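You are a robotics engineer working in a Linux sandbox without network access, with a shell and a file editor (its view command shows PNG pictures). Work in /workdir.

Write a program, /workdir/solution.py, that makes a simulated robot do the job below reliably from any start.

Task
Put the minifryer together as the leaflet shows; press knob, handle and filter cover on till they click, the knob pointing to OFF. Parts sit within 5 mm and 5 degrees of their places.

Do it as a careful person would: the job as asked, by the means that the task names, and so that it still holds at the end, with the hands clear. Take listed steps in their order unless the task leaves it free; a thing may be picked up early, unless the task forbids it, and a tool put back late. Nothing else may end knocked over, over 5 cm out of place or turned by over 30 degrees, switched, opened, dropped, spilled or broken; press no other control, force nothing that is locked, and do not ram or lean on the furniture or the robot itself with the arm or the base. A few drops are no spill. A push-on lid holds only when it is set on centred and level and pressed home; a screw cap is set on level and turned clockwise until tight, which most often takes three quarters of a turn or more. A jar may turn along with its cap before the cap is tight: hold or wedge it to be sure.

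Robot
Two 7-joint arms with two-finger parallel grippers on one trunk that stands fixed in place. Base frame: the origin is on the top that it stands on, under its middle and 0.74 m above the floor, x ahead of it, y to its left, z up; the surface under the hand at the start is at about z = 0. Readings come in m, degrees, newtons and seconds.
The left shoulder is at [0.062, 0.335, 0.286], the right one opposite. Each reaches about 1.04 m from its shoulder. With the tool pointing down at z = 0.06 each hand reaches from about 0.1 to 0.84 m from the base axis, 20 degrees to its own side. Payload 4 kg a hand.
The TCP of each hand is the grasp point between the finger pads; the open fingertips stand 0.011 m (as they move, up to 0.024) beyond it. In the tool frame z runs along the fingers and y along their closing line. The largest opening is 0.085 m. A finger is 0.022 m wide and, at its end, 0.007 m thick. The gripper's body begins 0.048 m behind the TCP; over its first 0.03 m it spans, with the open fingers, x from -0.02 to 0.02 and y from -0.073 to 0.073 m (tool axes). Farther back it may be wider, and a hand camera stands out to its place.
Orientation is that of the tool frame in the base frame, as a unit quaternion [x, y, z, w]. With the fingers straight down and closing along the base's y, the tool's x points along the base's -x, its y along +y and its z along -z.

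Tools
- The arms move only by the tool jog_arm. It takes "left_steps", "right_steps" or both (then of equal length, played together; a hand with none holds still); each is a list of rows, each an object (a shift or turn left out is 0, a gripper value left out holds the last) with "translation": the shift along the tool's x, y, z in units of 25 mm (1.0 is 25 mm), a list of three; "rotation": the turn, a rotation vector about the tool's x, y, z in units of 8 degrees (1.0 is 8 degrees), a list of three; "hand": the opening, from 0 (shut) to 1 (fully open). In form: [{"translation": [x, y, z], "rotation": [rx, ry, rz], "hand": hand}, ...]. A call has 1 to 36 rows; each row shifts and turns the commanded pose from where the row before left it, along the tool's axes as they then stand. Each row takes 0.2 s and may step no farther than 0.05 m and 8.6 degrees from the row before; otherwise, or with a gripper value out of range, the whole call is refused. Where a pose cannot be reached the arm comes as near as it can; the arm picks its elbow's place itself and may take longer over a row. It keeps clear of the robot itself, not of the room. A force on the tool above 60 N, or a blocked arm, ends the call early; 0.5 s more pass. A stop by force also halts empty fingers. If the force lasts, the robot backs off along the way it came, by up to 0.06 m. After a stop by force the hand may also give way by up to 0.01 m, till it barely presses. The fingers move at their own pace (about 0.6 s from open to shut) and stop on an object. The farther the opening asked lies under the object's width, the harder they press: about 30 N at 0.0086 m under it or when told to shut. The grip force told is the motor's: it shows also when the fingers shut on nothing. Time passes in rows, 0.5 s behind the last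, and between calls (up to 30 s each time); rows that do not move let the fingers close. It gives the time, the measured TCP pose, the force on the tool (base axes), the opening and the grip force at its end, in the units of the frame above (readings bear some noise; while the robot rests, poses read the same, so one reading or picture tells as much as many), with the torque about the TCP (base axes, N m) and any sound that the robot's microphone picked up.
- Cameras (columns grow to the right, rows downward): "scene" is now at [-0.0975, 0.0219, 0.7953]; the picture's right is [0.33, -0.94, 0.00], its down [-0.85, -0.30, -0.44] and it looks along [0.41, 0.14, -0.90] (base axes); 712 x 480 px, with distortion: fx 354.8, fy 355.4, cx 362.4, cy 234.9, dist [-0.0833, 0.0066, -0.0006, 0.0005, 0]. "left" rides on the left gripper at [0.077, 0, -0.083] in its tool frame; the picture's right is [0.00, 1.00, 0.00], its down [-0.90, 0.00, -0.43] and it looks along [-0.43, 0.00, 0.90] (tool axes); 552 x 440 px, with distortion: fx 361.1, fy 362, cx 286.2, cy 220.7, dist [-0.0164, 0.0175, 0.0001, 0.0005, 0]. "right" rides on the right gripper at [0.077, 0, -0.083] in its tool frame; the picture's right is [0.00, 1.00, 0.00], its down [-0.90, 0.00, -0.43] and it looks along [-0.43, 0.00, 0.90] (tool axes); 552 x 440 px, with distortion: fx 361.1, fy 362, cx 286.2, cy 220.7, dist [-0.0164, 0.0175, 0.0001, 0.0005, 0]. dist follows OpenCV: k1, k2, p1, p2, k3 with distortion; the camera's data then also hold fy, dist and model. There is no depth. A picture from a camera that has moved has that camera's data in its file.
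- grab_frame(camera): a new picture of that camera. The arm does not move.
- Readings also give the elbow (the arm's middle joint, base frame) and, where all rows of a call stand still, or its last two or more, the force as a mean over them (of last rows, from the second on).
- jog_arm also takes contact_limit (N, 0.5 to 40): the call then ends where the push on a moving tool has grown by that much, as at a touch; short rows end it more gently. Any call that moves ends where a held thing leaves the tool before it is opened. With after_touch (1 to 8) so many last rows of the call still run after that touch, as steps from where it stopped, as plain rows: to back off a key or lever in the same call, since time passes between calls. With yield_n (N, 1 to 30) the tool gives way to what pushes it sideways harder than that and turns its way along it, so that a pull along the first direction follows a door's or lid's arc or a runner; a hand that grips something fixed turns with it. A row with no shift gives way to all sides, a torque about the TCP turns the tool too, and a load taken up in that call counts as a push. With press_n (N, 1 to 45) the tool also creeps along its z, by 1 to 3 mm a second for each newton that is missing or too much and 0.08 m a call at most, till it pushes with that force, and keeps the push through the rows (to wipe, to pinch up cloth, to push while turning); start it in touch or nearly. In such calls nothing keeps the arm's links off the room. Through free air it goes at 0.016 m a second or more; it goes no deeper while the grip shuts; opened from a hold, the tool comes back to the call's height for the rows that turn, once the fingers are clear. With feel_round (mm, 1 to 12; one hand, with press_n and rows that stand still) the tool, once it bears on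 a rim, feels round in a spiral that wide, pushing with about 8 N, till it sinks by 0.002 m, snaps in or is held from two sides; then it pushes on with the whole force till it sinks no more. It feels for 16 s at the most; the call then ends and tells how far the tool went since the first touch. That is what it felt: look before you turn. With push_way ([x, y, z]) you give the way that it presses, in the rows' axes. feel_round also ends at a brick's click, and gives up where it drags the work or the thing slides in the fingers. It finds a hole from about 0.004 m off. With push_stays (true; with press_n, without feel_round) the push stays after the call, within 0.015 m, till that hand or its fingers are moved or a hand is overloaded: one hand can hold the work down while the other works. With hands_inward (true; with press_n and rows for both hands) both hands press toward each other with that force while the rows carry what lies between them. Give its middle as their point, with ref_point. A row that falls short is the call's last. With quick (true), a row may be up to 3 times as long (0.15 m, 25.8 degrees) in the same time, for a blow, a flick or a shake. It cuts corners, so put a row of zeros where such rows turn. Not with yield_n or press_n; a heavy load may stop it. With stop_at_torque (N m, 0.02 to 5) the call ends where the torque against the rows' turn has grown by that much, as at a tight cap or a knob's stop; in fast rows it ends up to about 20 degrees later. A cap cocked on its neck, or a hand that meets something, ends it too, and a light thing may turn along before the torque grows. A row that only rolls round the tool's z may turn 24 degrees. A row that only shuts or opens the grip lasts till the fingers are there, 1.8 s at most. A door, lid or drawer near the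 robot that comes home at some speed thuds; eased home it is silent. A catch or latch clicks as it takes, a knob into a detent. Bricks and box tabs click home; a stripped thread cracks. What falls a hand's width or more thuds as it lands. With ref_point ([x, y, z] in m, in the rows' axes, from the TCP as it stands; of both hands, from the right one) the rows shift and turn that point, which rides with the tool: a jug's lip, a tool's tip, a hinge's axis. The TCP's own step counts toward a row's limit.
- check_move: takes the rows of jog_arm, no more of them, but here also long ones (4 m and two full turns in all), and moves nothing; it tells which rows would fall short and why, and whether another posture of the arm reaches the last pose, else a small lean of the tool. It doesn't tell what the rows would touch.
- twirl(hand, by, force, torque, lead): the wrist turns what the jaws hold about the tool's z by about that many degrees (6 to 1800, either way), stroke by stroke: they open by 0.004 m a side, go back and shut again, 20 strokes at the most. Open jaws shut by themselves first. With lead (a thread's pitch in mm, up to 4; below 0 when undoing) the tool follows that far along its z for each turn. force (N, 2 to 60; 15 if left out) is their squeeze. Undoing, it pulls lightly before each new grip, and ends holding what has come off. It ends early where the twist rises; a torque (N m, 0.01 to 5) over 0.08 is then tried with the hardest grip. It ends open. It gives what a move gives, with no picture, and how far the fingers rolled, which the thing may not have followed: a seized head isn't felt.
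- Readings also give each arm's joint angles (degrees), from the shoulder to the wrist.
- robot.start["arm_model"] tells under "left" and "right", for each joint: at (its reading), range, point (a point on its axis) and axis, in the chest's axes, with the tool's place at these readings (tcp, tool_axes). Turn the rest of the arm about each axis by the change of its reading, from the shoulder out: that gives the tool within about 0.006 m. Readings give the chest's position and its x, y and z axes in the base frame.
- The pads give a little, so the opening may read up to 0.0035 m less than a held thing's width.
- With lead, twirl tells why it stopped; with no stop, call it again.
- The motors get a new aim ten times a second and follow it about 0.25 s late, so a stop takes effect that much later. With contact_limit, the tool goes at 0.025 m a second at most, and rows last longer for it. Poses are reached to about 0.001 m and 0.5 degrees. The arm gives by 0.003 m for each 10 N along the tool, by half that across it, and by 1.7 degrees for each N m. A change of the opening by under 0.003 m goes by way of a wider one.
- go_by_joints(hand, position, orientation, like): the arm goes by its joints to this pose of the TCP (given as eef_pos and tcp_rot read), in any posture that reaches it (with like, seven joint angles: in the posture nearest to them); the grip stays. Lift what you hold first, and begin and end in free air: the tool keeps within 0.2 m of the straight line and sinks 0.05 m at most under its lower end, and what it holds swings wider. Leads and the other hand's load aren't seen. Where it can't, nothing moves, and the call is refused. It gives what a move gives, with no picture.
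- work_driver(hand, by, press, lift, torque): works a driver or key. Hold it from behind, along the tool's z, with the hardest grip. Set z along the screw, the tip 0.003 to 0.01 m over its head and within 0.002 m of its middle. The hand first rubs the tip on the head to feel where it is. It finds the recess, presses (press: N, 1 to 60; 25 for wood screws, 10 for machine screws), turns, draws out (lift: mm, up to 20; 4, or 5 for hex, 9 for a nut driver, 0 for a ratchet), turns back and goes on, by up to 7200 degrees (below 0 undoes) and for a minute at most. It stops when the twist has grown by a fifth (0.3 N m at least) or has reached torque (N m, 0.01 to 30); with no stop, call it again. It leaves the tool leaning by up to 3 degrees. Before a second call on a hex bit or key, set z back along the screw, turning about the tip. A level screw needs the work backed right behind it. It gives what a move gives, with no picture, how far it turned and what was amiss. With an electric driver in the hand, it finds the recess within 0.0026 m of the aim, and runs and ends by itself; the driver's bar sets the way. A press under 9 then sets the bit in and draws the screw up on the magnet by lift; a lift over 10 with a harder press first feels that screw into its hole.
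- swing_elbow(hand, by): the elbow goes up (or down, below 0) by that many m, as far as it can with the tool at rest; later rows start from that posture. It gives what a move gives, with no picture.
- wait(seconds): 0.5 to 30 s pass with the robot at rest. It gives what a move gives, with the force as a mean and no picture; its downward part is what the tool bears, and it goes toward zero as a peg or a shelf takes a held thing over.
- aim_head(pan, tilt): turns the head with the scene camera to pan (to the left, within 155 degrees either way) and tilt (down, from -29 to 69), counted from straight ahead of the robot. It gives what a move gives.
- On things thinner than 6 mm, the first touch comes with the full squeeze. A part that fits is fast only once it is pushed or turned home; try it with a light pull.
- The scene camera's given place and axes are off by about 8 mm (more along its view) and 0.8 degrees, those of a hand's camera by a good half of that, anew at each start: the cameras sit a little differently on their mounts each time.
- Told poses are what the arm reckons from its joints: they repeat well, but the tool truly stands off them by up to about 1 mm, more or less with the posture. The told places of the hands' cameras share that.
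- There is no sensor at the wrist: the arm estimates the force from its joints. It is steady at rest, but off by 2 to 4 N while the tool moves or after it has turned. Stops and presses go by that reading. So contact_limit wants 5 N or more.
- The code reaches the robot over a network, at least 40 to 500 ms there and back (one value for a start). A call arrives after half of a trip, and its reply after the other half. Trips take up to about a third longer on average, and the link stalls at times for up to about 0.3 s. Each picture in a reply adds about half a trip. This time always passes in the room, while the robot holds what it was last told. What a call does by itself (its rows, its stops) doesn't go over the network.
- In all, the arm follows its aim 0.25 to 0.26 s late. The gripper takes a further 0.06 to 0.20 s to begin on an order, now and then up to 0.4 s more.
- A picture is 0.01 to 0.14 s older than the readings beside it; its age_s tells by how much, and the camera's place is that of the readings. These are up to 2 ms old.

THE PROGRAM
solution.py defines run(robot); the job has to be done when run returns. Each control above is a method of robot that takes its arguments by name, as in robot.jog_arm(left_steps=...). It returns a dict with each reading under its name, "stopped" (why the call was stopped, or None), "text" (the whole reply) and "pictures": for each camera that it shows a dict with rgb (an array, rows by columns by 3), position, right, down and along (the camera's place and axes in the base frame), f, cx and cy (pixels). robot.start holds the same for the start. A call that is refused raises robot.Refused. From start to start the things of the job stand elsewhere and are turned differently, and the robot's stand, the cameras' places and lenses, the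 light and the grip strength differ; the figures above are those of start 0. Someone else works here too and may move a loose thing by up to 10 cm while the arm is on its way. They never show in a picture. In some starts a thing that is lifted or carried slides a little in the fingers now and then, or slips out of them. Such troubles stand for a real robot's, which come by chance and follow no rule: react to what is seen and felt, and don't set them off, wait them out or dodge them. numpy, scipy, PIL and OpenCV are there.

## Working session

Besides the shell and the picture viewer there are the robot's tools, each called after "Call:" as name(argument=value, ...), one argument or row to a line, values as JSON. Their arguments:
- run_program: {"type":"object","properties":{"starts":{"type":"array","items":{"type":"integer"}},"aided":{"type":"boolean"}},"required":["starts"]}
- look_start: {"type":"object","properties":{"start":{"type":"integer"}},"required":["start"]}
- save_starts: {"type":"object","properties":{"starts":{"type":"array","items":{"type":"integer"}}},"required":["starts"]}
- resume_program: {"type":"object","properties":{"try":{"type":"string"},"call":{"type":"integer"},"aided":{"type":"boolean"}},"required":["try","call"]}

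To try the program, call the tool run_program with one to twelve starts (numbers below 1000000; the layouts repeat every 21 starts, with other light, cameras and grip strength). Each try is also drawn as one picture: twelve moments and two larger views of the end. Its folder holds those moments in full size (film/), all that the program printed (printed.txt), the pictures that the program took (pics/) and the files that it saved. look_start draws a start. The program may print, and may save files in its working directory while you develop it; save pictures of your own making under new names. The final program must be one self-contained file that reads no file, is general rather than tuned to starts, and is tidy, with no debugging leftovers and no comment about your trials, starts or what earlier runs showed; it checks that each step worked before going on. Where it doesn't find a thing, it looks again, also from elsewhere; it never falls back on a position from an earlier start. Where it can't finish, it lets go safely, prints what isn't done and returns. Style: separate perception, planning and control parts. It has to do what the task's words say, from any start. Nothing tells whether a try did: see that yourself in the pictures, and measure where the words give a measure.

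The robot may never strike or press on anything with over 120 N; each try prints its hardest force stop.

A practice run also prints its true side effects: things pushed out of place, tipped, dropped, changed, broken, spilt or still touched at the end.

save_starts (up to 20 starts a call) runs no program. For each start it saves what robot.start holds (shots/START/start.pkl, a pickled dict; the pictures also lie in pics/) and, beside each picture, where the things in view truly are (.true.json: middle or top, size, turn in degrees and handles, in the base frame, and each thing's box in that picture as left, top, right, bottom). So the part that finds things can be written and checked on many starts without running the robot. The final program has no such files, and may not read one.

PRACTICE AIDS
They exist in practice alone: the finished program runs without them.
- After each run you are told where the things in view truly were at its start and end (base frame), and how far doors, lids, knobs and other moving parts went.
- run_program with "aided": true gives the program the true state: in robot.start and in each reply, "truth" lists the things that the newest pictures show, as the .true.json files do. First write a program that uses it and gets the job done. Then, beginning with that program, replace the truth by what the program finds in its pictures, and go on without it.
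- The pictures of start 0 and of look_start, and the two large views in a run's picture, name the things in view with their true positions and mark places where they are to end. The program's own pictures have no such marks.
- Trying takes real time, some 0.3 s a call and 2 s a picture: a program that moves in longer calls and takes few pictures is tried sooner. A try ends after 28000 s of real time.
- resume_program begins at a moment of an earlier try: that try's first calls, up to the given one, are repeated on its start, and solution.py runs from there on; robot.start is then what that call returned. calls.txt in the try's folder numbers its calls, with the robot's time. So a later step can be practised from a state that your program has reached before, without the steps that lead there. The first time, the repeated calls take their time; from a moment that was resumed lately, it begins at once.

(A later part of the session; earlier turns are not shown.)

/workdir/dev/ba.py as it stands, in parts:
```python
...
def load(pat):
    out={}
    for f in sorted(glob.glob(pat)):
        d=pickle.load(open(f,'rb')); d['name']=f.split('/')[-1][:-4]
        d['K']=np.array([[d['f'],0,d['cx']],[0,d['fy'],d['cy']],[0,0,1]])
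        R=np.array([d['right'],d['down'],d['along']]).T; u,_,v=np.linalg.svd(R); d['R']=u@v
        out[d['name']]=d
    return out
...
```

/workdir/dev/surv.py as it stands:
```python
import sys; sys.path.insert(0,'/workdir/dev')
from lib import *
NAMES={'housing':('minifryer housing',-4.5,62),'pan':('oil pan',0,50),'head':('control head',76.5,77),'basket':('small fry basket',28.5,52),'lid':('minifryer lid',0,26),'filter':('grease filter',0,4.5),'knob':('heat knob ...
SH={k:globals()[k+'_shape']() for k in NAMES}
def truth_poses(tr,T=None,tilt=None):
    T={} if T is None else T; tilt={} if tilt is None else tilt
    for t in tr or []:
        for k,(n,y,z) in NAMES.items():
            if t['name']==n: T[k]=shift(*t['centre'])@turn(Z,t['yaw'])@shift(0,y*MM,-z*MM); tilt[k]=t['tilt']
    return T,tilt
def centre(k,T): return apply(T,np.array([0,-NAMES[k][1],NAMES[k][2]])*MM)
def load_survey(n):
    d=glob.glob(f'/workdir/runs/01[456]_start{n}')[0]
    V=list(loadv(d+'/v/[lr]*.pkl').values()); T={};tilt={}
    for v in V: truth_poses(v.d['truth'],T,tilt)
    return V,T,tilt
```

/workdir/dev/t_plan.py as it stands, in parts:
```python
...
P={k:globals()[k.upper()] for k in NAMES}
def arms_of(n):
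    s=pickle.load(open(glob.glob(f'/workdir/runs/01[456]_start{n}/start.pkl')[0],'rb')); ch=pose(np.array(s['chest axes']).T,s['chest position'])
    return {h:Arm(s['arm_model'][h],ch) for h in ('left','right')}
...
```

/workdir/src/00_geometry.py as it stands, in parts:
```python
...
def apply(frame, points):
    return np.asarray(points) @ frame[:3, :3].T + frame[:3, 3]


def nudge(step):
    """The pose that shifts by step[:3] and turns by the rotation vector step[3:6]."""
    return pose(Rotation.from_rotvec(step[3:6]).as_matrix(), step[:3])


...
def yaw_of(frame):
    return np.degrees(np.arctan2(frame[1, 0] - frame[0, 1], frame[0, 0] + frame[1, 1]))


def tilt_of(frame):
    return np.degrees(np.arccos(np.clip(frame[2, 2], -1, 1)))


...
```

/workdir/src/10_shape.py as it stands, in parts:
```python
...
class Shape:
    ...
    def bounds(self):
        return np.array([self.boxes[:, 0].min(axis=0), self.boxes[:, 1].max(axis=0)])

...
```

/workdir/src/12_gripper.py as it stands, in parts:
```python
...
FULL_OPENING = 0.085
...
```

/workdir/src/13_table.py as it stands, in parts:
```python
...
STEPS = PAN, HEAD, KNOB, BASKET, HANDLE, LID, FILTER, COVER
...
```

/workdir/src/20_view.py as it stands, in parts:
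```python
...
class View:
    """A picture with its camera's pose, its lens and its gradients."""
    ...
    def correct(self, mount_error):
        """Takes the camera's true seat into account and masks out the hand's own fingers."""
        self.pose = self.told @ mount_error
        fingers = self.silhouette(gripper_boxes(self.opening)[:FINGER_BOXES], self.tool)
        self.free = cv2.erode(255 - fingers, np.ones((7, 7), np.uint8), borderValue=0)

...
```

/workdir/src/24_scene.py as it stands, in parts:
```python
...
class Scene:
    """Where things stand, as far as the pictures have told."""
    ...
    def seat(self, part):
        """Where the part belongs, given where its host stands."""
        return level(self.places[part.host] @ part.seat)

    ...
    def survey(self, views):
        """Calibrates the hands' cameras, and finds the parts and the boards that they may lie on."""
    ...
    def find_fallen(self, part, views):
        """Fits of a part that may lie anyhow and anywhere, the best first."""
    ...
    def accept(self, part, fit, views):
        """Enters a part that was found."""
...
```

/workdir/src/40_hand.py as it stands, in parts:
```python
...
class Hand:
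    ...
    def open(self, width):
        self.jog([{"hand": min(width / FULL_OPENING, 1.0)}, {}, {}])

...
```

Call:
run_program(
  starts=[119,120,121,122,123,124,125,126,127,128,129,130],
  aided=false,
)

```text
start 119: the program ran to its end; ended at 1071 s after 571 calls; force stops 0; side effects: none; picture: runs/033_start119/film.png
truly, at the start (base frame, m): minifryer housing middle [0.358, 0.221, 0.062], turned -91.0 degrees; oil pan middle [0.256, 0.626, 0.058], turned -110.0 degrees; control head middle [0.495, -0.266, 0.083], turned 72.0 degrees; small fry basket middle [0.441, 0.496, 0.06], turned 177.0 degrees; minifryer lid middle [0.419, -0.01, 0.034], turned -89.0 degrees; grease filter middle [0.162, -0.202, 0.009], turned 104.0 degrees; heat knob middle [0.264, -0.054, 0.019], turned -179.0 degrees; basket handle middle [0.292, 0.405, 0.017], turned -126.0 degrees; filter cover middle [0.146, 0.173, 0.007], turned 26.0 degrees; minifryer leaflet middle [0.65, 0.263, 0.133], turned -91.0 degrees; blue prep board middle [0.351, -0.082, 0.004], turned -89.0 degrees; white prep board middle [0.348, 0.533, 0.004], turned -93.0 degrees
truly, at the end (base frame, m): minifryer housing middle [0.358, 0.221, 0.062], turned -91.0 degrees; oil pan middle [0.354, 0.219, 0.071], turned -92.0 degrees; control head middle [0.393, 0.22, 0.106], turned -91.0 degrees; small fry basket middle [0.321, 0.221, 0.087], turned -92.0 degrees; minifryer lid middle [0.355, 0.22, 0.14], turned -92.0 degrees; heat knob middle [0.469, 0.218, 0.186], turned -91.0 degrees; basket handle middle [0.205, 0.224, 0.136], turned -91.0 degrees; filter cover middle [0.407, 0.219, 0.147], turned 89.0 degrees
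Trying again: the fryer is not where it was
Trying again: the left arm was stopped: stopped in row 5 (left hand): the held thing left the tool; the commanded pose is now the measured one
Trying again: the filter cover would not go home

start 120: the program ran to its end; ended at 814 s after 440 calls; force stops 0; side effects: none; picture: runs/033_start120/film.png
truly, at the start (base frame, m): minifryer housing middle [0.319, 0.224, 0.062], turned 75.0 degrees; oil pan middle [0.274, 0.579, 0.058], turned -93.0 degrees; control head middle [0.348, -0.263, 0.085], turned 3.0 degrees; small fry basket middle [0.434, 0.483, 0.06], turned 177.0 degrees; minifryer lid middle [0.519, -0.097, 0.031], turned -90.0 degrees; grease filter middle [0.482, 0.053, 0.013], turned 130.0 degrees; heat knob middle [0.131, -0.254, 0.011], turned 26.0 degrees; basket handle middle [0.259, 0.415, 0.017], turned -110.0 degrees; filter cover middle [0.242, -0.095, 0.015], turned 145.0 degrees; minifryer leaflet middle [0.645, 0.234, 0.133], turned -90.0 degrees; blue prep board middle [0.365, -0.071, 0.004], turned -90.0 degrees
truly, at the end (base frame, m): minifryer housing middle [0.319, 0.224, 0.062], turned 75.0 degrees; oil pan middle [0.323, 0.221, 0.071], turned -105.0 degrees; control head middle [0.286, 0.232, 0.105], turned 75.0 degrees; small fry basket middle [0.357, 0.214, 0.086], turned 75.0 degrees; minifryer lid middle [0.323, 0.221, 0.14], turned 75.0 degrees; heat knob middle [0.214, 0.252, 0.187], turned 75.0 degrees; basket handle middle [0.469, 0.184, 0.136], turned 75.0 degrees; filter cover middle [0.273, 0.235, 0.147], turned 75.0 degrees
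Trying again: the left arm was stopped: stopped in row 9 (left hand): the held thing left the tool; the commanded pose is now the measured one

start 121: the program ran to its end; ended at 969 s after 488 calls; force stops 0; side effects: none; picture: runs/033_start121/film.png
truly, at the start (base frame, m): minifryer housing middle [0.384, 0.239, 0.062], turned -85.0 degrees; oil pan middle [0.189, 0.62, 0.058], turned -69.0 degrees; control head middle [0.534, -0.312, 0.082], turned -5.0 degrees; small fry basket middle [0.429, 0.508, 0.06], turned 178.0 degrees; minifryer lid middle [0.277, -0.01, 0.034], turned -177.0 degrees; grease filter middle [0.246, -0.139, 0.013], turned -2.0 degrees; heat knob middle [0.416, -0.18, 0.019], turned 44.0 degrees; basket handle middle [0.133, 0.187, 0.009], turned 145.0 degrees; filter cover middle [0.298, -0.329, 0.007], turned 158.0 degrees; blue prep board middle [0.365, -0.071, 0.004], turned -90.0 degrees; minifryer leaflet middle [0.648, 0.229, 0.133], turned -91.0 degrees
truly, at the end (base frame, m): minifryer housing middle [0.384, 0.239, 0.062], turned -85.0 degrees; oil pan middle [0.379, 0.239, 0.071], turned -85.0 degrees; control head middle [0.417, 0.241, 0.105], turned -85.0 degrees; small fry basket middle [0.346, 0.237, 0.086], turned -85.0 degrees; minifryer lid middle [0.378, 0.24, 0.141], turned -85.0 degrees; heat knob middle [0.491, 0.247, 0.187], turned -85.0 degrees; basket handle middle [0.23, 0.227, 0.136], turned -85.0 degrees; filter cover middle [0.43, 0.245, 0.147], turned 94.0 degrees
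Trying again: the right arm was stopped: stopped in row 18 (right hand): the held thing left the tool; the commanded pose is now the measured one
Trying again: the handle is not where it was
Trying again: the left arm was stopped: stopped in row 15 (left hand): the held thing left the tool; the commanded pose is now the measured one

start 122: the program ran to its end; ended at 889 s after 466 calls; force stops 0; side effects: none; picture: runs/033_start122/film.png
truly, at the start (base frame, m): minifryer housing middle [0.35, 0.234, 0.062], turned -90.0 degrees; oil pan middle [0.222, 0.558, 0.058], turned 167.0 degrees; control head middle [0.385, -0.258, 0.084], turned -75.0 degrees; small fry basket middle [0.407, 0.49, 0.06], turned 180.0 degrees; minifryer lid middle [0.376, -0.004, 0.034], turned -89.0 degrees; grease filter middle [0.147, 0.16, 0.005], turned -122.0 degrees; heat knob middle [0.138, 0.029, 0.019], turned 118.0 degrees; basket handle middle [0.253, 0.389, 0.017], turned 168.0 degrees; filter cover middle [0.218, 0.02, 0.015], turned -19.0 degrees; minifryer leaflet middle [0.597, 0.226, 0.133], turned -90.0 degrees; white prep board middle [0.312, 0.522, 0.004], turned -90.0 degrees; blue prep board middle [0.308, -0.075, 0.004], turned -89.0 degrees
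truly, at the end (base frame, m): minifryer housing middle [0.35, 0.234, 0.062], turned -90.0 degrees; oil pan middle [0.347, 0.234, 0.071], turned 90.0 degrees; control head middle [0.384, 0.235, 0.105], turned -90.0 degrees; small fry basket middle [0.313, 0.234, 0.087], turned -90.0 degrees; minifryer lid middle [0.347, 0.234, 0.14], turned -90.0 degrees; heat knob middle [0.459, 0.235, 0.187], turned -90.0 degrees; basket handle middle [0.197, 0.233, 0.136], turned -90.0 degrees; filter cover middle [0.399, 0.235, 0.147], turned -89.0 degrees
Trying again: the pan is not where it was

start 123: the program ran to its end; ended at 811 s after 432 calls; force stops 0; side effects: none; picture: runs/033_start123/film.png
truly, at the start (base frame, m): minifryer housing middle [0.4, 0.206, 0.062], turned -91.0 degrees; oil pan middle [0.195, 0.624, 0.058], turned -172.0 degrees; control head middle [0.548, -0.222, 0.085], turned 95.0 degrees; small fry basket middle [0.439, 0.498, 0.06], turned -176.0 degrees; minifryer lid middle [0.421, -0.015, 0.034], turned -88.0 degrees; grease filter middle [0.32, -0.223, 0.013], turned -133.0 degrees; heat knob middle [0.21, 0.161, 0.011], turned -83.0 degrees; basket handle middle [0.155, 0.234, 0.009], turned 120.0 degrees; filter cover middle [0.184, -0.213, 0.014], turned -112.0 degrees; minifryer leaflet middle [0.645, 0.234, 0.133], turned -90.0 degrees; blue prep board middle [0.354, -0.087, 0.004], turned -88.0 degrees; white prep board middle [0.341, 0.523, 0.004], turned -86.0 degrees
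truly, at the end (base frame, m): minifryer housing middle [0.4, 0.206, 0.062], turned -91.0 degrees; oil pan middle [0.395, 0.206, 0.071], turned -91.0 degrees; control head middle [0.433, 0.205, 0.105], turned -91.0 degrees; small fry basket middle [0.362, 0.206, 0.086], turned -91.0 degrees; minifryer lid middle [0.394, 0.207, 0.141], turned -90.0 degrees; heat knob middle [0.507, 0.204, 0.187], turned -91.0 degrees; basket handle middle [0.247, 0.207, 0.136], turned -91.0 degrees; filter cover middle [0.446, 0.206, 0.147], turned -90.0 degrees
Trying again: the knob is not where it was

start 124: the program ran to its end; ended at 907 s after 488 calls; force stops 0; side effects: none; picture: runs/033_start124/film.png
truly, at the start (base frame, m): minifryer housing middle [0.381, 0.236, 0.062], turned -88.0 degrees; oil pan middle [0.226, 0.493, 0.058], turned -34.0 degrees; control head middle [0.388, -0.325, 0.077], turned 50.0 degrees; small fry basket middle [0.421, 0.488, 0.06], turned 168.0 degrees; minifryer lid middle [0.336, -0.066, 0.034], turned -85.0 degrees; grease filter middle [0.166, 0.095, 0.009], turned -158.0 degrees; heat knob middle [0.281, 0.066, 0.019], turned -101.0 degrees; basket handle middle [0.164, 0.263, 0.009], turned -172.0 degrees; filter cover middle [0.167, -0.033, 0.011], turned -1.0 degrees; blue prep board middle [0.365, -0.071, 0.004], turned -90.0 degrees; minifryer leaflet middle [0.645, 0.234, 0.133], turned -90.0 degrees
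truly, at the end (base frame, m): minifryer housing middle [0.381, 0.236, 0.062], turned -88.0 degrees; oil pan middle [0.377, 0.237, 0.071], turned 92.0 degrees; control head middle [0.415, 0.237, 0.106], turned -88.0 degrees; small fry basket middle [0.344, 0.236, 0.087], turned -87.0 degrees; minifryer lid middle [0.375, 0.235, 0.141], turned -88.0 degrees; heat knob middle [0.492, 0.241, 0.186], turned -89.0 degrees; basket handle middle [0.228, 0.23, 0.136], turned -87.0 degrees; filter cover middle [0.427, 0.237, 0.147], turned 92.0 degrees
Trying again: the left arm was stopped: stopped in row 10 (left hand): the held thing left the tool; the commanded pose is now the measured one
Trying again: the left arm was stopped: stopped in row 23 (left hand): the held thing left the tool; the commanded pose is now the measured one
Trying again: the lid is not in the fingers
Trying again: the filter is not where it was

start 125: the program ran to its end; ended at 756 s after 433 calls; force stops 0; side effects: none; picture: runs/033_start125/film.png
truly, at the start (base frame, m): minifryer housing middle [0.246, 0.142, 0.062], turned -92.0 degrees; oil pan middle [0.276, 0.484, 0.058], turned -88.0 degrees; control head middle [0.518, -0.373, 0.082], turned 2.0 degrees; small fry basket middle [0.444, 0.403, 0.06], turned -178.0 degrees; minifryer lid middle [0.435, -0.101, 0.034], turned -90.0 degrees; grease filter middle [0.175, -0.221, 0.01], turned 153.0 degrees; heat knob middle [0.273, -0.038, 0.019], turned -126.0 degrees; basket handle middle [0.269, 0.341, 0.017], turned -39.0 degrees; filter cover middle [0.314, -0.408, 0.007], turned -101.0 degrees; blue prep board middle [0.365, -0.171, 0.004], turned -90.0 degrees; minifryer leaflet middle [0.647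, 0.12, 0.133], turned -89.0 degrees
truly, at the end (base frame, m): minifryer housing middle [0.246, 0.142, 0.062], turned -92.0 degrees; oil pan middle [0.241, 0.142, 0.071], turned -92.0 degrees; control head middle [0.279, 0.142, 0.105], turned -92.0 degrees; small fry basket middle [0.209, 0.143, 0.086], turned -92.0 degrees; minifryer lid middle [0.241, 0.142, 0.14], turned -92.0 degrees; grease filter middle [0.294, 0.141, 0.145], turned 88.0 degrees; heat knob middle [0.354, 0.139, 0.187], turned -92.0 degrees; basket handle middle [0.093, 0.148, 0.136], turned -92.0 degrees; filter cover middle [0.293, 0.141, 0.147], turned -92.0 degrees
Trying again: the left arm was stopped: stopped in row 13 (left hand): the held thing left the tool; the commanded pose is now the measured one
Trying again: the left arm was stopped: stopped in row 9 (left hand): the held thing left the tool; the commanded pose is now the measured one

start 126: the program ran to its end; ended at 1270 s after 551 calls; force stops 0; side effects: none; picture: runs/033_start126/film.png
truly, at the start (base frame, m): minifryer housing middle [0.4, 0.184, 0.062], turned -90.0 degrees; oil pan middle [0.183, 0.585, 0.058], turned 7.0 degrees; control head middle [0.561, -0.297, 0.084], turned 98.0 degrees; small fry basket middle [0.439, 0.491, 0.06], turned -175.0 degrees; minifryer lid middle [0.435, -0.051, 0.034], turned -90.0 degrees; grease filter middle [0.178, 0.018, 0.01], turned 14.0 degrees; heat knob middle [0.131, -0.146, 0.011], turned 107.0 degrees; basket handle middle [0.22, 0.214, 0.009], turned 25.0 degrees; filter cover middle [0.251, -0.292, 0.013], turned -170.0 degrees; minifryer leaflet middle [0.65, 0.193, 0.133], turned -89.0 degrees; blue prep board middle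 [0.365, -0.121, 0.004], turned -90.0 degrees
truly, at the end (base frame, m): minifryer housing middle [0.4, 0.184, 0.062], turned -90.0 degrees; oil pan middle [0.396, 0.184, 0.071], turned 90.0 degrees; control head middle [0.434, 0.185, 0.105], turned -90.0 degrees; small fry basket middle [0.363, 0.183, 0.086], turned -91.0 degrees; minifryer lid middle [0.397, 0.183, 0.14], turned -90.0 degrees; heat knob middle [0.508, 0.185, 0.187], turned -91.0 degrees; basket handle middle [0.248, 0.184, 0.136], turned -91.0 degrees; filter cover middle [0.449, 0.184, 0.147], turned -90.0 degrees
Trying again: the left arm was stopped: stopped in row 11 (left hand): the held thing left the tool; the commanded pose is now the measured one
Trying again: the control head is not where it was
Trying again: the left arm was stopped: stopped in row 10 (left hand): the held thing left the tool; the commanded pose is now the measured one

start 127: the program ran to its end; ended at 948 s after 509 calls; force stops 0; side effects: none; picture: runs/033_start127/film.png
truly, at the start (base frame, m): minifryer housing middle [0.362, 0.024, 0.062], turned -92.0 degrees; oil pan middle [0.231, 0.364, 0.058], turned 89.0 degrees; control head middle [0.187, -0.482, 0.082], turned -78.0 degrees; small fry basket middle [0.432, 0.309, 0.06], turned -172.0 degrees; minifryer lid middle [0.404, -0.191, 0.034], turned -86.0 degrees; grease filter middle [0.149, -0.207, 0.01], turned 148.0 degrees; heat knob middle [0.481, -0.507, 0.011], turned -12.0 degrees; basket handle middle [0.253, 0.19, 0.017], turned 114.0 degrees; filter cover middle [0.254, -0.223, 0.015], turned 133.0 degrees; minifryer leaflet middle [0.647, 0.028, 0.133], turned -91.0 degrees; blue prep board middle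 [0.34, -0.266, 0.004], turned -86.0 degrees
truly, at the end (base frame, m): minifryer housing middle [0.362, 0.024, 0.062], turned -92.0 degrees; oil pan middle [0.359, 0.024, 0.071], turned 88.0 degrees; control head middle [0.396, 0.024, 0.105], turned -92.0 degrees; small fry basket middle [0.324, 0.025, 0.086], turned -93.0 degrees; minifryer lid middle [0.357, 0.024, 0.14], turned -92.0 degrees; heat knob middle [0.47, 0.021, 0.187], turned -93.0 degrees; basket handle middle [0.209, 0.031, 0.136], turned -93.0 degrees; filter cover middle [0.409, 0.022, 0.147], turned -92.0 degrees
Trying again: the right arm was stopped: stopped in row 16 (right hand): the held thing left the tool; the commanded pose is now the measured one
Trying again: the knob is not in the fingers
Trying again: the right arm was stopped: stopped in row 24 (right hand): the held thing left the tool; the commanded pose is now the measured one

start 128: the program ran to its end; ended at 811 s after 414 calls; force stops 0; side effects: none; picture: runs/033_start128/film.png
truly, at the start (base frame, m): minifryer housing middle [0.382, 0.204, 0.062], turned -87.0 degrees; oil pan middle [0.206, 0.584, 0.058], turned 67.0 degrees; control head middle [0.52, -0.298, 0.082], turned 9.0 degrees; small fry basket middle [0.435, 0.539, 0.06], turned 8.0 degrees; minifryer lid middle [0.374, -0.042, 0.034], turned 158.0 degrees; grease filter middle [0.115, 0.014, 0.005], turned -90.0 degrees; heat knob middle [0.267, -0.221, 0.019], turned -120.0 degrees; basket handle middle [0.16, 0.262, 0.009], turned -42.0 degrees; filter cover middle [0.187, -0.087, 0.013], turned 31.0 degrees; minifryer leaflet middle [0.65, 0.36, 0.133], turned -90.0 degrees; blue prep board middle [0.365, -0.071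, 0.004], turned -90.0 degrees
truly, at the end (base frame, m): minifryer housing middle [0.382, 0.204, 0.062], turned -87.0 degrees; oil pan middle [0.378, 0.204, 0.071], turned 93.0 degrees; control head middle [0.415, 0.206, 0.105], turned -87.0 degrees; small fry basket middle [0.345, 0.202, 0.086], turned -87.0 degrees; minifryer lid middle [0.377, 0.204, 0.14], turned -87.0 degrees; heat knob middle [0.49, 0.21, 0.187], turned -88.0 degrees; basket handle middle [0.229, 0.196, 0.136], turned -87.0 degrees; filter cover middle [0.429, 0.206, 0.147], turned 93.0 degrees
Trying again: the left arm was stopped: stopped in row 15 (left hand): the held thing left the tool; the commanded pose is now the measured one

start 129: the program ran to its end; ended at 2322 s after 673 calls; force stops 0; side effects: none; picture: runs/033_start129/film.png
truly, at the start (base frame, m): minifryer housing middle [0.4, 0.234, 0.062], turned -90.0 degrees; oil pan middle [0.184, 0.552, 0.057], turned -146.0 degrees; control head middle [0.438, -0.285, 0.086], turned 143.0 degrees; small fry basket middle [0.46, 0.493, 0.06], turned -180.0 degrees; minifryer lid middle [0.424, -0.052, 0.034], turned -93.0 degrees; grease filter middle [0.241, -0.062, 0.013], turned 107.0 degrees; heat knob middle [0.264, -0.147, 0.019], turned -88.0 degrees; basket handle middle [0.187, 0.384, 0.016], turned 118.0 degrees; filter cover middle [0.179, 0.129, 0.007], turned 142.0 degrees; minifryer leaflet middle [0.649, 0.206, 0.133], turned -90.0 degrees; blue prep board middle [0.35, -0.118, 0.004], turned -93.0 degrees; white prep board middle [0.365, 0.524, 0.004], turned -90.0 degrees
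truly, at the end (base frame, m): minifryer housing middle [0.4, 0.234, 0.062], turned -90.0 degrees; oil pan middle [0.396, 0.234, 0.071], turned -90.0 degrees; control head middle [0.435, 0.234, 0.106], turned -90.0 degrees; small fry basket middle [0.359, 0.233, 0.087], turned -90.0 degrees; minifryer lid middle [0.424, -0.052, 0.034], turned -93.0 degrees; grease filter middle [0.241, -0.062, 0.013], turned 107.0 degrees; heat knob middle [0.512, 0.234, 0.186], turned -90.0 degrees; basket handle middle [0.37, 0.348, 0.016], turned -107.0 degrees; filter cover middle [0.179, 0.129, 0.007], turned 142.0 degrees
Trying again: the left arm was stopped: stopped in row 15 (left hand): the held thing left the tool; the commanded pose is now the measured one
Trying again: no hand can bring the handle to its place
Trying again: no hand can bring the handle to its place
Trying again: no hand can bring the handle to its place
Trying again: no hand can bring the handle to its place
Trying again: no hand can bring the handle to its place
Trying again: no hand can bring the handle to its place
Trying again: no hand can bring the handle to its place
Trying again: no hand can bring the handle to its place
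Trying again: no hand can bring the handle to its place
Trying again: no hand can bring the handle to its place
Giving up: the handle could not be fitted
Not done: the handle is not in its place
Not done: the lid is not in its place
Not done: the filter is not in its place
Not done: the filter cover is not in its place

start 130: the program ran to its end; ended at 850 s after 428 calls; force stops 0; side effects: none; picture: runs/033_start130/film.png
truly, at the start (base frame, m): minifryer housing middle [0.195, 0.13, 0.062], turned 86.0 degrees; oil pan middle [0.2, 0.507, 0.058], turned 97.0 degrees; control head middle [0.461, -0.311, 0.085], turned -78.0 degrees; small fry basket middle [0.384, 0.371, 0.06], turned -177.0 degrees; minifryer lid middle [0.435, -0.101, 0.034], turned -90.0 degrees; grease filter middle [0.191, -0.218, 0.011], turned 98.0 degrees; heat knob middle [0.266, -0.245, 0.019], turned 160.0 degrees; basket handle middle [0.394, 0.141, 0.009], turned 178.0 degrees; filter cover middle [0.232, -0.071, 0.015], turned -36.0 degrees; blue prep board middle [0.365, -0.171, 0.004], turned -90.0 degrees; minifryer leaflet middle [0.648, 0.125, 0.133], turned -89.0 degrees
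truly, at the end (base frame, m): minifryer housing middle [0.195, 0.13, 0.062], turned 86.0 degrees; oil pan middle [0.199, 0.127, 0.071], turned 86.0 degrees; control head middle [0.161, 0.132, 0.105], turned 86.0 degrees; small fry basket middle [0.231, 0.125, 0.087], turned 86.0 degrees; minifryer lid middle [0.198, 0.129, 0.14], turned 86.0 degrees; heat knob middle [0.086, 0.137, 0.186], turned 86.0 degrees; basket handle middle [0.347, 0.117, 0.136], turned 86.0 degrees; filter cover middle [0.146, 0.133, 0.147], turned -94.0 degrees
Trying again: the knob is not where it was
```

View /workdir/runs/033_start129/film.png

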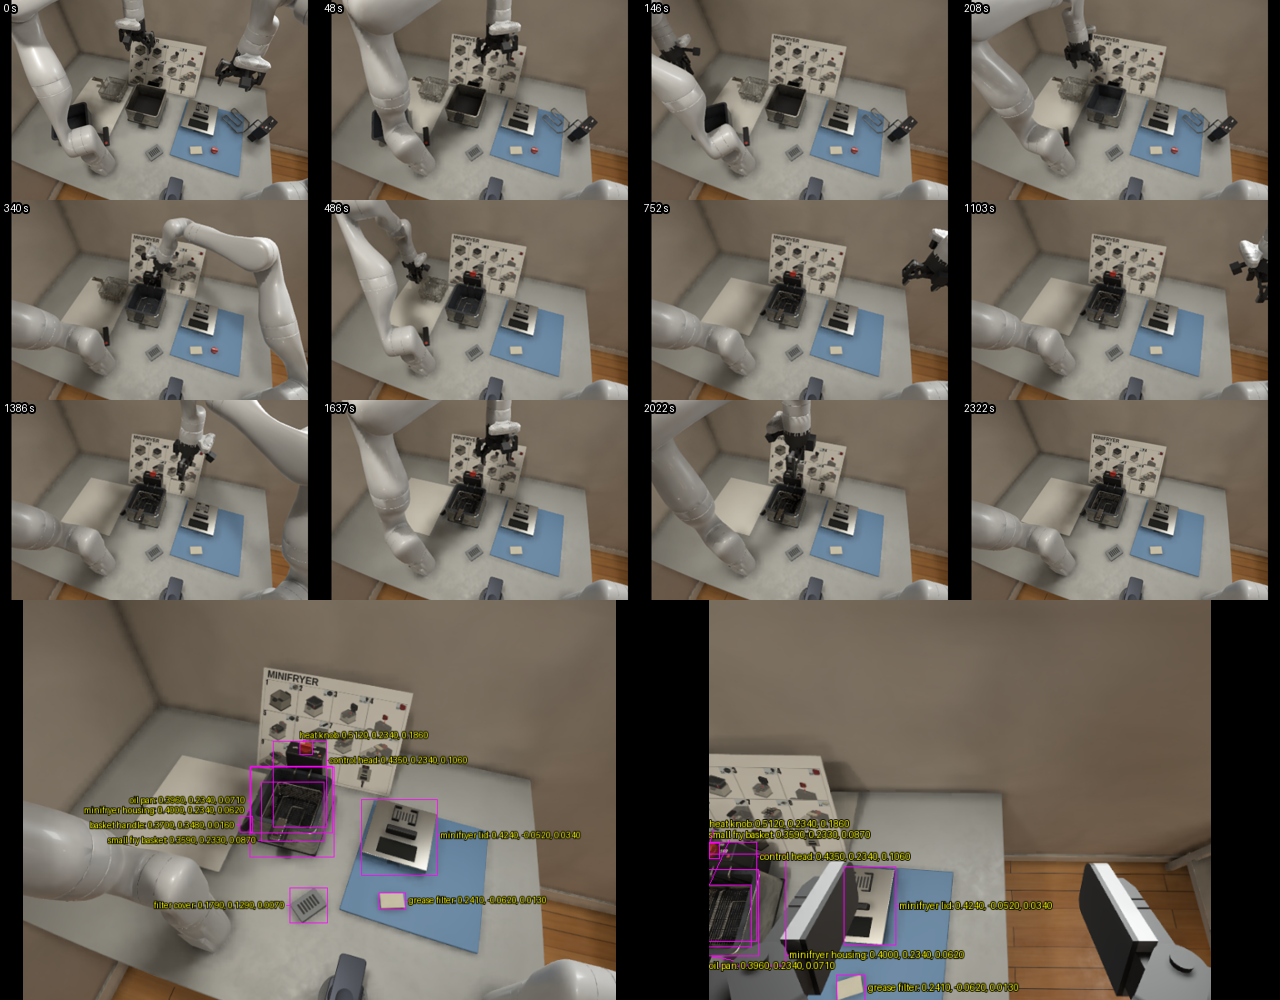

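```bash
cd /workdir; ls runs/033_start129 runs/033_start129/film; ls runs/033_start129/pics | wc -l; grep -n "left the tool" runs/033_start129/calls.txt | head; sed -n '1,5p' runs/033_start129/calls.txt | cut -c1-200; cat dev/hooks.py
```

```text
runs/033_start129:
calls.txt
film
film.png
pics
printed.txt
solution.py

runs/033_start129/film:
00_0s.png
01_48s.png
02_146s.png
03_208s.png
04_340s.png
05_486s.png
06_752s.png
07_1103s.png
08_1386s.png
09_1637s.png
10_2022s.png
11_2322s.png
394
1 8.0 s go_by_joints
2 12.6 s go_by_joints
3 14.1 s wait
4 14.6 s grab_frame
5 17.6 s go_by_joints
# development-only logging, exec'd at the end of solution.py
import pickle as _pk, os as _os, time as _time, traceback as _tb
_os.makedirs('v',exist_ok=True); _LOG=open('log.txt','w',buffering=1); _J={'n':0,'t':0,'truth':{}}
np.set_printoptions(suppress=True,linewidth=200)
_NAMES={'minifryer housing':(HOUSING,-4.5,62),'oil pan':(PAN,0,50),'control head':(HEAD,76.5,77),'small fry basket':(BASKET,28.5,52),'minifryer lid':(LID,0,26),'grease filter':(FILTER,0,4.5),'heat knob':(KNOB,0,11),'basket handle':(HANDLE,36.5,9),'filter cover':(COVER,0,6.5)}
def _log(*a): print('%6.1f'%_J['t'],*a,file=_LOG)
def _st(s): return '(%.1f %.1f %.1f | %.1f %.1f %.1f)'%(*(s[:3]*1e3),*np.degrees(s[3:]))
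def _err(p,T):
    if p not in _J['truth']: return ''
    c,yaw,tilt,y,z=_J['truth'][p]; e=(apply(T,np.array([0,-y,z])*MM)-c)*1e3; per=360/len(p.twins)
    return 'err(%.1f %.1f %.1f yaw %.1f tilt %.1f/%d)'%(*e,(yaw_of(T)-yaw+per/2)%per-per/2,tilt_of(T),tilt)
def _tp(p): c,yaw,tilt,y,z=_J['truth'][p]; return shift(*c)@turn(Z,yaw)@shift(0,y*MM,-z*MM)
def _true(p,host=None):
    if p not in _J['truth'] or p.host not in _J['truth']: return ''
    s=_tp(p.host)@p.seat if host is None or p.host is HOUSING else _tp(HOUSING)@p.host.seat@p.seat
    d=step_between(s,nearest_twin(p,_tp(p),s)); return 'TRUE(%.0f %.0f %.0f yaw %.0f tilt %d)'%(*(d[:3]*1e3),np.degrees(d[5]),_J['truth'][p][2])
def _state():
    j=_J.get('job')
    if j: _pk.dump(dict(places={p.name:T for p,T in j.scene.places.items()},mounts=j.scene.mounts,fryer=[p.name for p in j.scene.fryer],boards=[(s.boxes,f) for s,f in j.scene.boards],bounds=j.scene.bounds,side=j.crew.hand.side,calls=_J.get('calls')),open('v/%03d.state'%_J['n'],'wb'))
def _wrap(cls,name,after=None,before=None):
    f=getattr(cls,name,None)
    if f is None: return
    def g(self,*a,**k):
        b=before(self,*a,**k) if before else None
        r=f(self,*a,**k)
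        if after: after(self,r,b,*a,**k)
        return r
    setattr(cls,name,g)
def _call(h,r,b,control,**k):
    R=h.reply; _J['t']=R['t']; _J['calls']=_J.get('calls',0)+1; s=h.side; rows=k.get(s+'_steps',[{}]); opt={a:v for a,v in k.items() if a in('contact_limit','press_n','feel_round')}
    if 'hand' in rows[0]: opt['hand']=round(rows[0]['hand']*85)
    if opt or r or R.get('heard'): _log('    #%d'%_J['calls'],s[0],control,opt,'z %.1f w %.1f'%(1e3*h.tool[2,3],1e3*h.width),'F',R[s+'_wrist_force'],'G',R[s+'_finger_force'],'HEARD '+str(R['heard']) if R.get('heard') else '',('STOP '+r[:110]) if r else '')
_wrap(Hand,'call',_call)
class _Tap:
    def __init__(s,r): s.r=r
    def __getattr__(s,k): return getattr(s.r,k)
    def grab_frame(s,camera):
        r=s.r.grab_frame(camera=camera); _state(); _J['n']+=1; _J['calls']+=1; h=_J['job'].crew.hands.get(camera)
        for t in r.get('truth') or []:
            if t['name'] in _NAMES: p,y,z=_NAMES[t['name']]; _J['truth'][p]=(np.array(t['centre']),t['yaw'],t['tilt'],y,z)
        _pk.dump({**r['pictures'][camera],'hand':camera,'width':h and h.width,'truth':r.get('truth'),'q':h and h.reply[camera+'_joint angles']},open('v/%03d.pkl'%_J['n'],'wb')); return r
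_fe=fit_edges
def fit_edges(*a,**k):
    f=_fe(*a,**k); _J.setdefault('fits',[]).append(f); return f
def _pp(p): return p if isinstance(p,Part) else p[0] if isinstance(p[0],Part) else HOUSING
def _b(s,p,*a,**k): _J['fits']=[]; return s.places.get(_pp(p))
def _sc(): return ' '.join('%.2f/%.1f'%(f.score,f.cover) for f in sorted(_J['fits'],key=lambda f:-f.evidence*(len(_J['fits'])>3))[:3])
def _a(tag):
    def f(s,r,b,p,*a,**k):
        p=_pp(p); T=s.places.get(p); r=r[0] if isinstance(r,list) else r
        _log('  v%d'%_J['n'],tag,p.name,'%.2f/%.1f at %s tilt %.0f'%(r.score,r.cover,r.frame[:3,3].round(3),tilt_of(r.frame)) if isinstance(r,Fit) else bool(r),_sc(),_st(step_between(b,T)) if b is not None and T is not None else '',_err(p,T) if T is not None else '')
    return f
for _n in ('track','accept','find_fallen','track_fryer','locate_fryer','track_seated'): _wrap(Scene,_n,_a(_n),_b)
_wrap(Scene,'track_held',lambda s,r,b,p,held,v,*a:_log('  v%d'%_J['n'],'held',p.name,_sc(),_st(step_between(held,r)) if r is not None else None,'w %.1f'%(1e3*v.opening),_err(p,s.places[p])),_b)
_rp=Job.repeat
Job.repeat=lambda s,m,p,**k:None if p in s.scene.fryer else _rp(s,m,p,**k)
for _n in ('plan','plan_aside'): _wrap(Planner,_n,lambda s,r,b,*a,**k:_log('PLAN',s.part.name,r and '%s grip %d lean %.0f cost %.1f %s'%(r.side,s.part.grips.index(r.grip) if r.grip in s.part.grips else -1,180-tilt_of(r.grip.take),r.cost,'seat' if r.seats else 'RELAY')))
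_wrap(RightingPlanner,'plan_righting',lambda s,r,b,T:_log('PLAN',s.part.name,'RIGHTING tilt %.0f'%tilt_of(T),r and '%s w%.0f lean %.0f cost %.1f %s'%(r.side,r.grip.width*1e3,180-tilt_of(T@r.grip.take),r.cost,'PASS' if r.then else 'one')))
_wrap(Scene,'inspect',lambda s,r,b,p,*a,**k:_log('DONE',p.name,_st(s.misfit(p,s.home(p))),_true(p,HOUSING)))
_wrap(Job,'centre',None,lambda s,p,q:_log('CENTRE',p.name))
def _si(self,msg): Exception.__init__(self,msg); _log('SETBACK',msg)
Setback.__init__=_si
def run(robot):
    t0=_time.time(); job=_J['job']=Job(_Tap(robot))
    if _os.path.exists('/workdir/dev/resume.state') and robot.start['t']>0:
        d=_pk.load(open('/workdir/dev/resume.state','rb')); P={p.name:p for p in PLAINEST_FIRST}; S=job.scene
        S.places={P[k]:T for k,T in d['places'].items()}; S.mounts=d['mounts']; S.fryer=[P[k] for k in d['fryer']]; S.bounds=d['bounds']; job.clicked={p for p in S.fryer if p.clicks}
        S.boards=[(board_shape(round(b[0,1,0]*2e3)),f) for b,f in d['boards']]; job.crew.hand=job.crew.hands[d['side']]; job.survey=lambda:None
        for k,h in job.crew.hands.items(): h.mount_error=nudge(S.mounts[k])
    try: job.run()
    except Exception: _log(_tb.format_exc()); print(_tb.format_exc()[-600:])
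    _state(); _log('END real %.0f s'%(_time.time()-t0),*[p.name+' '+_true(p,HOUSING) for p in STEPS if _J['truth']])
```

```bash
cd /workdir; ls runs/033_start129/pics | grep png | awk 'NR>=70 && NR<=130' | tr '\n' ' '; echo; sed -n '270,345p' runs/033_start129/calls.txt | cut -c1-60 | paste - - - 
```

```text
313_left.png 316_left.png 319_left.png 323_left.png 326_left.png 329_left.png 332_left.png 336_left.png 339_left.png 343_right.png 346_right.png 350_right.png 353_right.png 356_right.png 360_right.png 363_right.png 366_right.png 369_right.png 374_left.png 377_left.png 380_left.png 383_left.png 386_left.png 391_right.png 394_right.png 397_right.png 400_right.png 403_right.png 407_right.png 410_right.png 413_right.png 416_right.png 421_left.png 424_left.png 427_left.png 430_left.png 433_left.png 438_right.png 441_right.png 444_right.png 447_right.png 450_right.png 454_right.png 457_right.png 460_right.png 463_right.png 468_left.png 471_left.png 474_left.png 477_left.png 480_left.png 484_right.png 487_right.png 491_right.png 494_right.png 497_right.png 500_right.png 504_right.png 507_right.png 510_right.png 514_left.png 
270 648.8 s jog_arm	271 650.2 s jog_arm	272 651.8 s go_by_joints
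273 653.2 s wait	274 653.7 s grab_frame	275 657.5 s go_by_joints
276 658.9 s wait	277 659.4 s grab_frame	278 666.4 s go_by_joints
279 667.9 s wait	280 668.3 s grab_frame	281 671.9 s go_by_joints
282 673.4 s wait	283 673.9 s grab_frame	284 690.0 s go_by_joints
285 691.4 s wait	286 691.9 s grab_frame	287 694.9 s go_by_joints
288 696.4 s wait	289 696.9 s grab_frame	290 701.5 s go_by_joints
291 703.0 s wait	292 703.5 s grab_frame	293 710.2 s go_by_joints
294 711.7 s wait	295 712.1 s grab_frame	296 725.7 s go_by_joints
297 727.2 s wait	298 727.7 s grab_frame	299 735.0 s go_by_joints
300 740.2 s go_by_joints	301 741.7 s wait	302 742.1 s grab_frame
303 745.2 s go_by_joints	304 746.7 s wait	305 747.1 s grab_frame
306 751.8 s go_by_joints	307 753.3 s wait	308 753.7 s grab_frame
309 760.5 s go_by_joints	310 761.9 s wait	311 762.4 s grab_frame
312 776.0 s go_by_joints	313 777.5 s wait	314 777.9 s grab_frame
315 811.1 s go_by_joints	316 812.6 s wait	317 813.0 s grab_frame
318 827.8 s go_by_joints	319 829.2 s wait	320 829.7 s grab_frame
321 837.8 s go_by_joints	322 839.3 s wait	323 839.7 s grab_frame
324 844.4 s go_by_joints	325 845.9 s wait	326 846.4 s grab_frame
327 864.8 s go_by_joints	328 870.0 s go_by_joints	329 871.5 s wait
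330 871.9 s grab_frame	331 875.0 s go_by_joints	332 876.5 s wait
333 876.9 s grab_frame	334 881.6 s go_by_joints	335 883.1 s wait
336 883.5 s grab_frame	337 890.2 s go_by_joints	338 891.7 s wait
339 892.2 s grab_frame	340 905.8 s go_by_joints	341 907.2 s wait
342 907.7 s grab_frame	343 915.1 s go_by_joints	344 920.2 s go_by_joints
345 921.7 s wait		
```

```bash
cd /workdir; python - <<'EOF'
import cv2, numpy as np, glob
fs=[glob.glob(f'runs/033_start129/pics/{n}_*.png')[0] for n in (273,276,279,282,313,316)]
ims=[cv2.imread(f) for f in fs]
ims=[(255*(i/255)**0.7).astype('u1') for i in ims]
cv2.imwrite('/tmp/s.png',np.vstack([np.hstack(ims[:3]),np.hstack(ims[3:])]))
EOF
cat runs/033_start129/pics/273_left.json; sed -n '250,272p' runs/033_start129/calls.txt | cut -c1-150| paste - - -
```

```text
250 603.0 s wait	251 603.5 s grab_frame	252 607.3 s go_by_joints
253 608.8 s wait	254 609.3 s grab_frame	255 620.4 s go_by_joints
256 622.0 s wait	257 622.4 s grab_frame	258 624.1 s jog_arm
259 626.0 s jog_arm	260 628.2 s jog_arm	261 629.7 s wait
262 630.1 s grab_frame	263 635.0 s jog_arm	264 636.4 s wait
265 636.9 s grab_frame	266 639.1 s jog_arm	267 643.1 s jog_arm
268 645.1 s jog_arm	269 646.8 s jog_arm	270 648.8 s jog_arm
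271 650.2 s jog_arm	272 651.8 s go_by_joints	Traceback (most recent call last):
  File "<stdin>", line 2, in <module>
IndexError: list index out of range
cat: runs/033_start129/pics/273_left.json: No such file or directory
```

View /tmp/s.png

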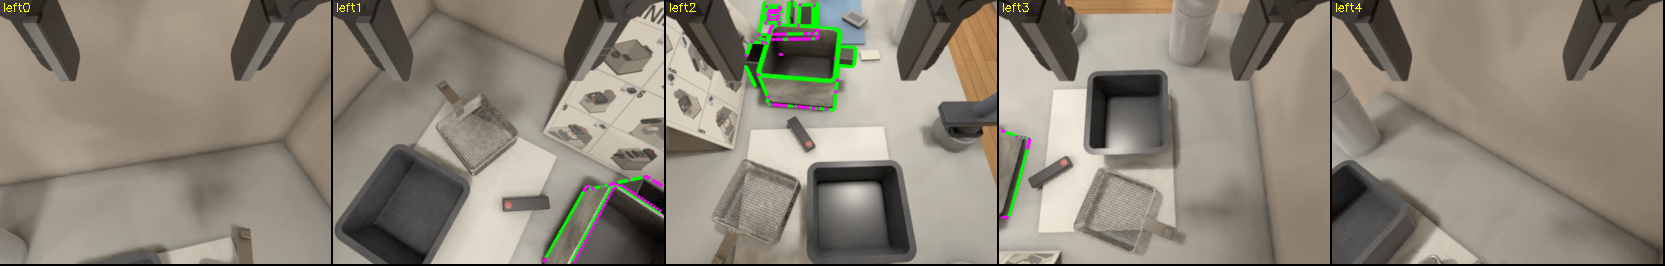

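```bash
cd /workdir; ls runs/033_start129/pics | grep png | awk 'NR>=55 && NR<=72' | tr '\n' ' '; python - <<'EOF'
import cv2, numpy as np, glob
fs=[f for f in sorted(glob.glob('runs/033_start129/pics/*.png')) if int(f.split('/')[-1][:3])>=270][:6]
print(fs)
ims=[cv2.imread(f) for f in fs]
ims=[(255*(i/255)**0.7).astype('u1') for i in ims]
cv2.imwrite('/tmp/s129.png',np.vstack([np.hstack(ims[:3]),np.hstack(ims[3:])]))
print(open(fs[0][:-4]+'.json').read())
EOF
```

```text
240_left.png 244_left.png 252_left.png 256_left.png 260_left.png 263_left.png 268_left.png 271_left.png 276_left.png 284_left.png 289_left.png 292_left.png 295_left.png 300_left.png 304_left.png 313_left.png 316_left.png 319_left.png ['runs/033_start129/pics/271_left.png', 'runs/033_start129/pics/276_left.png', 'runs/033_start129/pics/284_left.png', 'runs/033_start129/pics/289_left.png', 'runs/033_start129/pics/292_left.png', 'runs/033_start129/pics/295_left.png']
{"position": [0.2829, 0.4394, 0.0841], "right": [0.4779, -0.8771, 0.0494], "down": [-0.6041, -0.2873, 0.7433], "along": [-0.6378, -0.3851, -0.6671], "f": 361.1, "cx": 286.2, "cy": 220.7, "fy": 362.0, "dist": [-0.0164, 0.0175, 0.0001, 0.0005, 0], "model": "radial", "age_s": 0.038}
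```

```bash
cd /workdir; python - <<'EOF'
import cv2, numpy as np, glob
fs=[f for f in sorted(glob.glob('runs/033_start129/pics/*.png')) if int(f.split('/')[-1][:3])>=295][:8]
print(fs)
ims=[cv2.imread(f) for f in fs]
ims=[cv2.resize((255*(i/255)**0.7).astype('u1'),None,fx=.75,fy=.75,interpolation=cv2.INTER_AREA) for i in ims]
cv2.imwrite('/tmp/s129.png',np.vstack([np.hstack(ims[:4]),np.hstack(ims[4:])]))
EOF
```

```text
['runs/033_start129/pics/295_left.png', 'runs/033_start129/pics/300_left.png', 'runs/033_start129/pics/304_left.png', 'runs/033_start129/pics/313_left.png', 'runs/033_start129/pics/316_left.png', 'runs/033_start129/pics/319_left.png', 'runs/033_start129/pics/323_left.png', 'runs/033_start129/pics/326_left.png']
```

View /tmp/s129.png

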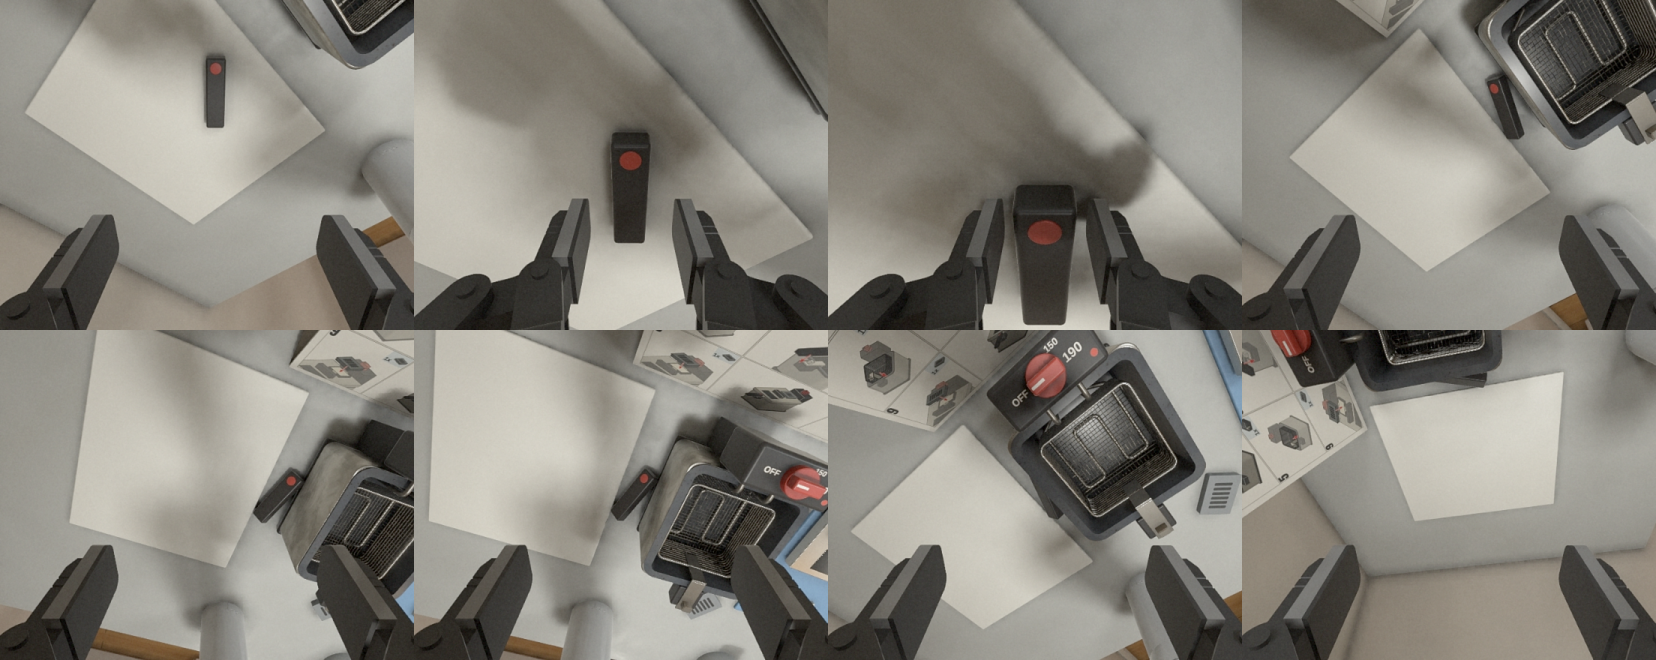

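```bash
cd /workdir/dev; cat > mkstate.py <<'EOF'
# python mkstate.py rundir nparts lostpart pic...  -> state from a plain run's pictures
from t_plan import *
import json
run,k,lost=sys.argv[1],int(sys.argv[2]),P[sys.argv[3]]
def view(f):
    d=json.load(open(f[:-4]+'.json')); d['rgb']=cv2.imread(f)[:,:,::-1]
    return View(d,f.split('_')[-1][:-4],FULL_OPENING)
fs=[f for f in sorted(glob.glob(f'/workdir/runs/{run}/pics/*.png')) if int(f.split('/')[-1][:3])>0]
print([f.split('/')[-1] for f in fs[:12]])
arms=arms_of(42+int(run.split('start')[1])%21); S=Scene({h:a.shoulder for h,a in arms.items()})
S.survey([view(f) for f in fs[:10]])
for p in STEPS[:k]: S.places[p]=S.seat(p); S.fryer.append(p)
V=[view(glob.glob(f'/workdir/runs/{run}/pics/{n}_*.png')[0]) for n in sys.argv[4:]]
for v in V: v.correct(nudge(S.mounts[v.hand]))
S.places.pop(lost); F=S.find_fallen(lost,V); print([(round(f.score,2),round(f.cover,1)) for f in F[:4]]); S.accept(lost,F[0],V)
print(apply(S.places[lost],lost.shape.bounds.mean(axis=0)),tilt_of(S.places[lost]),yaw_of(S.places[lost]),len(S.boards))
pickle.dump(dict(places={p.name:T for p,T in S.places.items()},mounts=S.mounts,fryer=[p.name for p in S.fryer],boards=[(s.boxes,f) for s,f in S.boards],bounds=S.bounds,side=V[-1].hand),open('/workdir/dev/resume.state','wb'))
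EOF
python mkstate.py 033_start129 4 handle 313 316 319
```

```text
['006_left.png', '009_left.png', '014_left.png', '018_left.png', '022_left.png', '028_right.png', '032_right.png', '036_right.png', '040_right.png', '044_right.png', '050_left.png', '055_left.png']
[(0.61, 2.7), (0.61, 2.7), (0.6, 2.7), (0.59, 2.7)]
[0.36967815 0.35285186 0.01005238] 93.0465261422586 73.50771214129996 2
```

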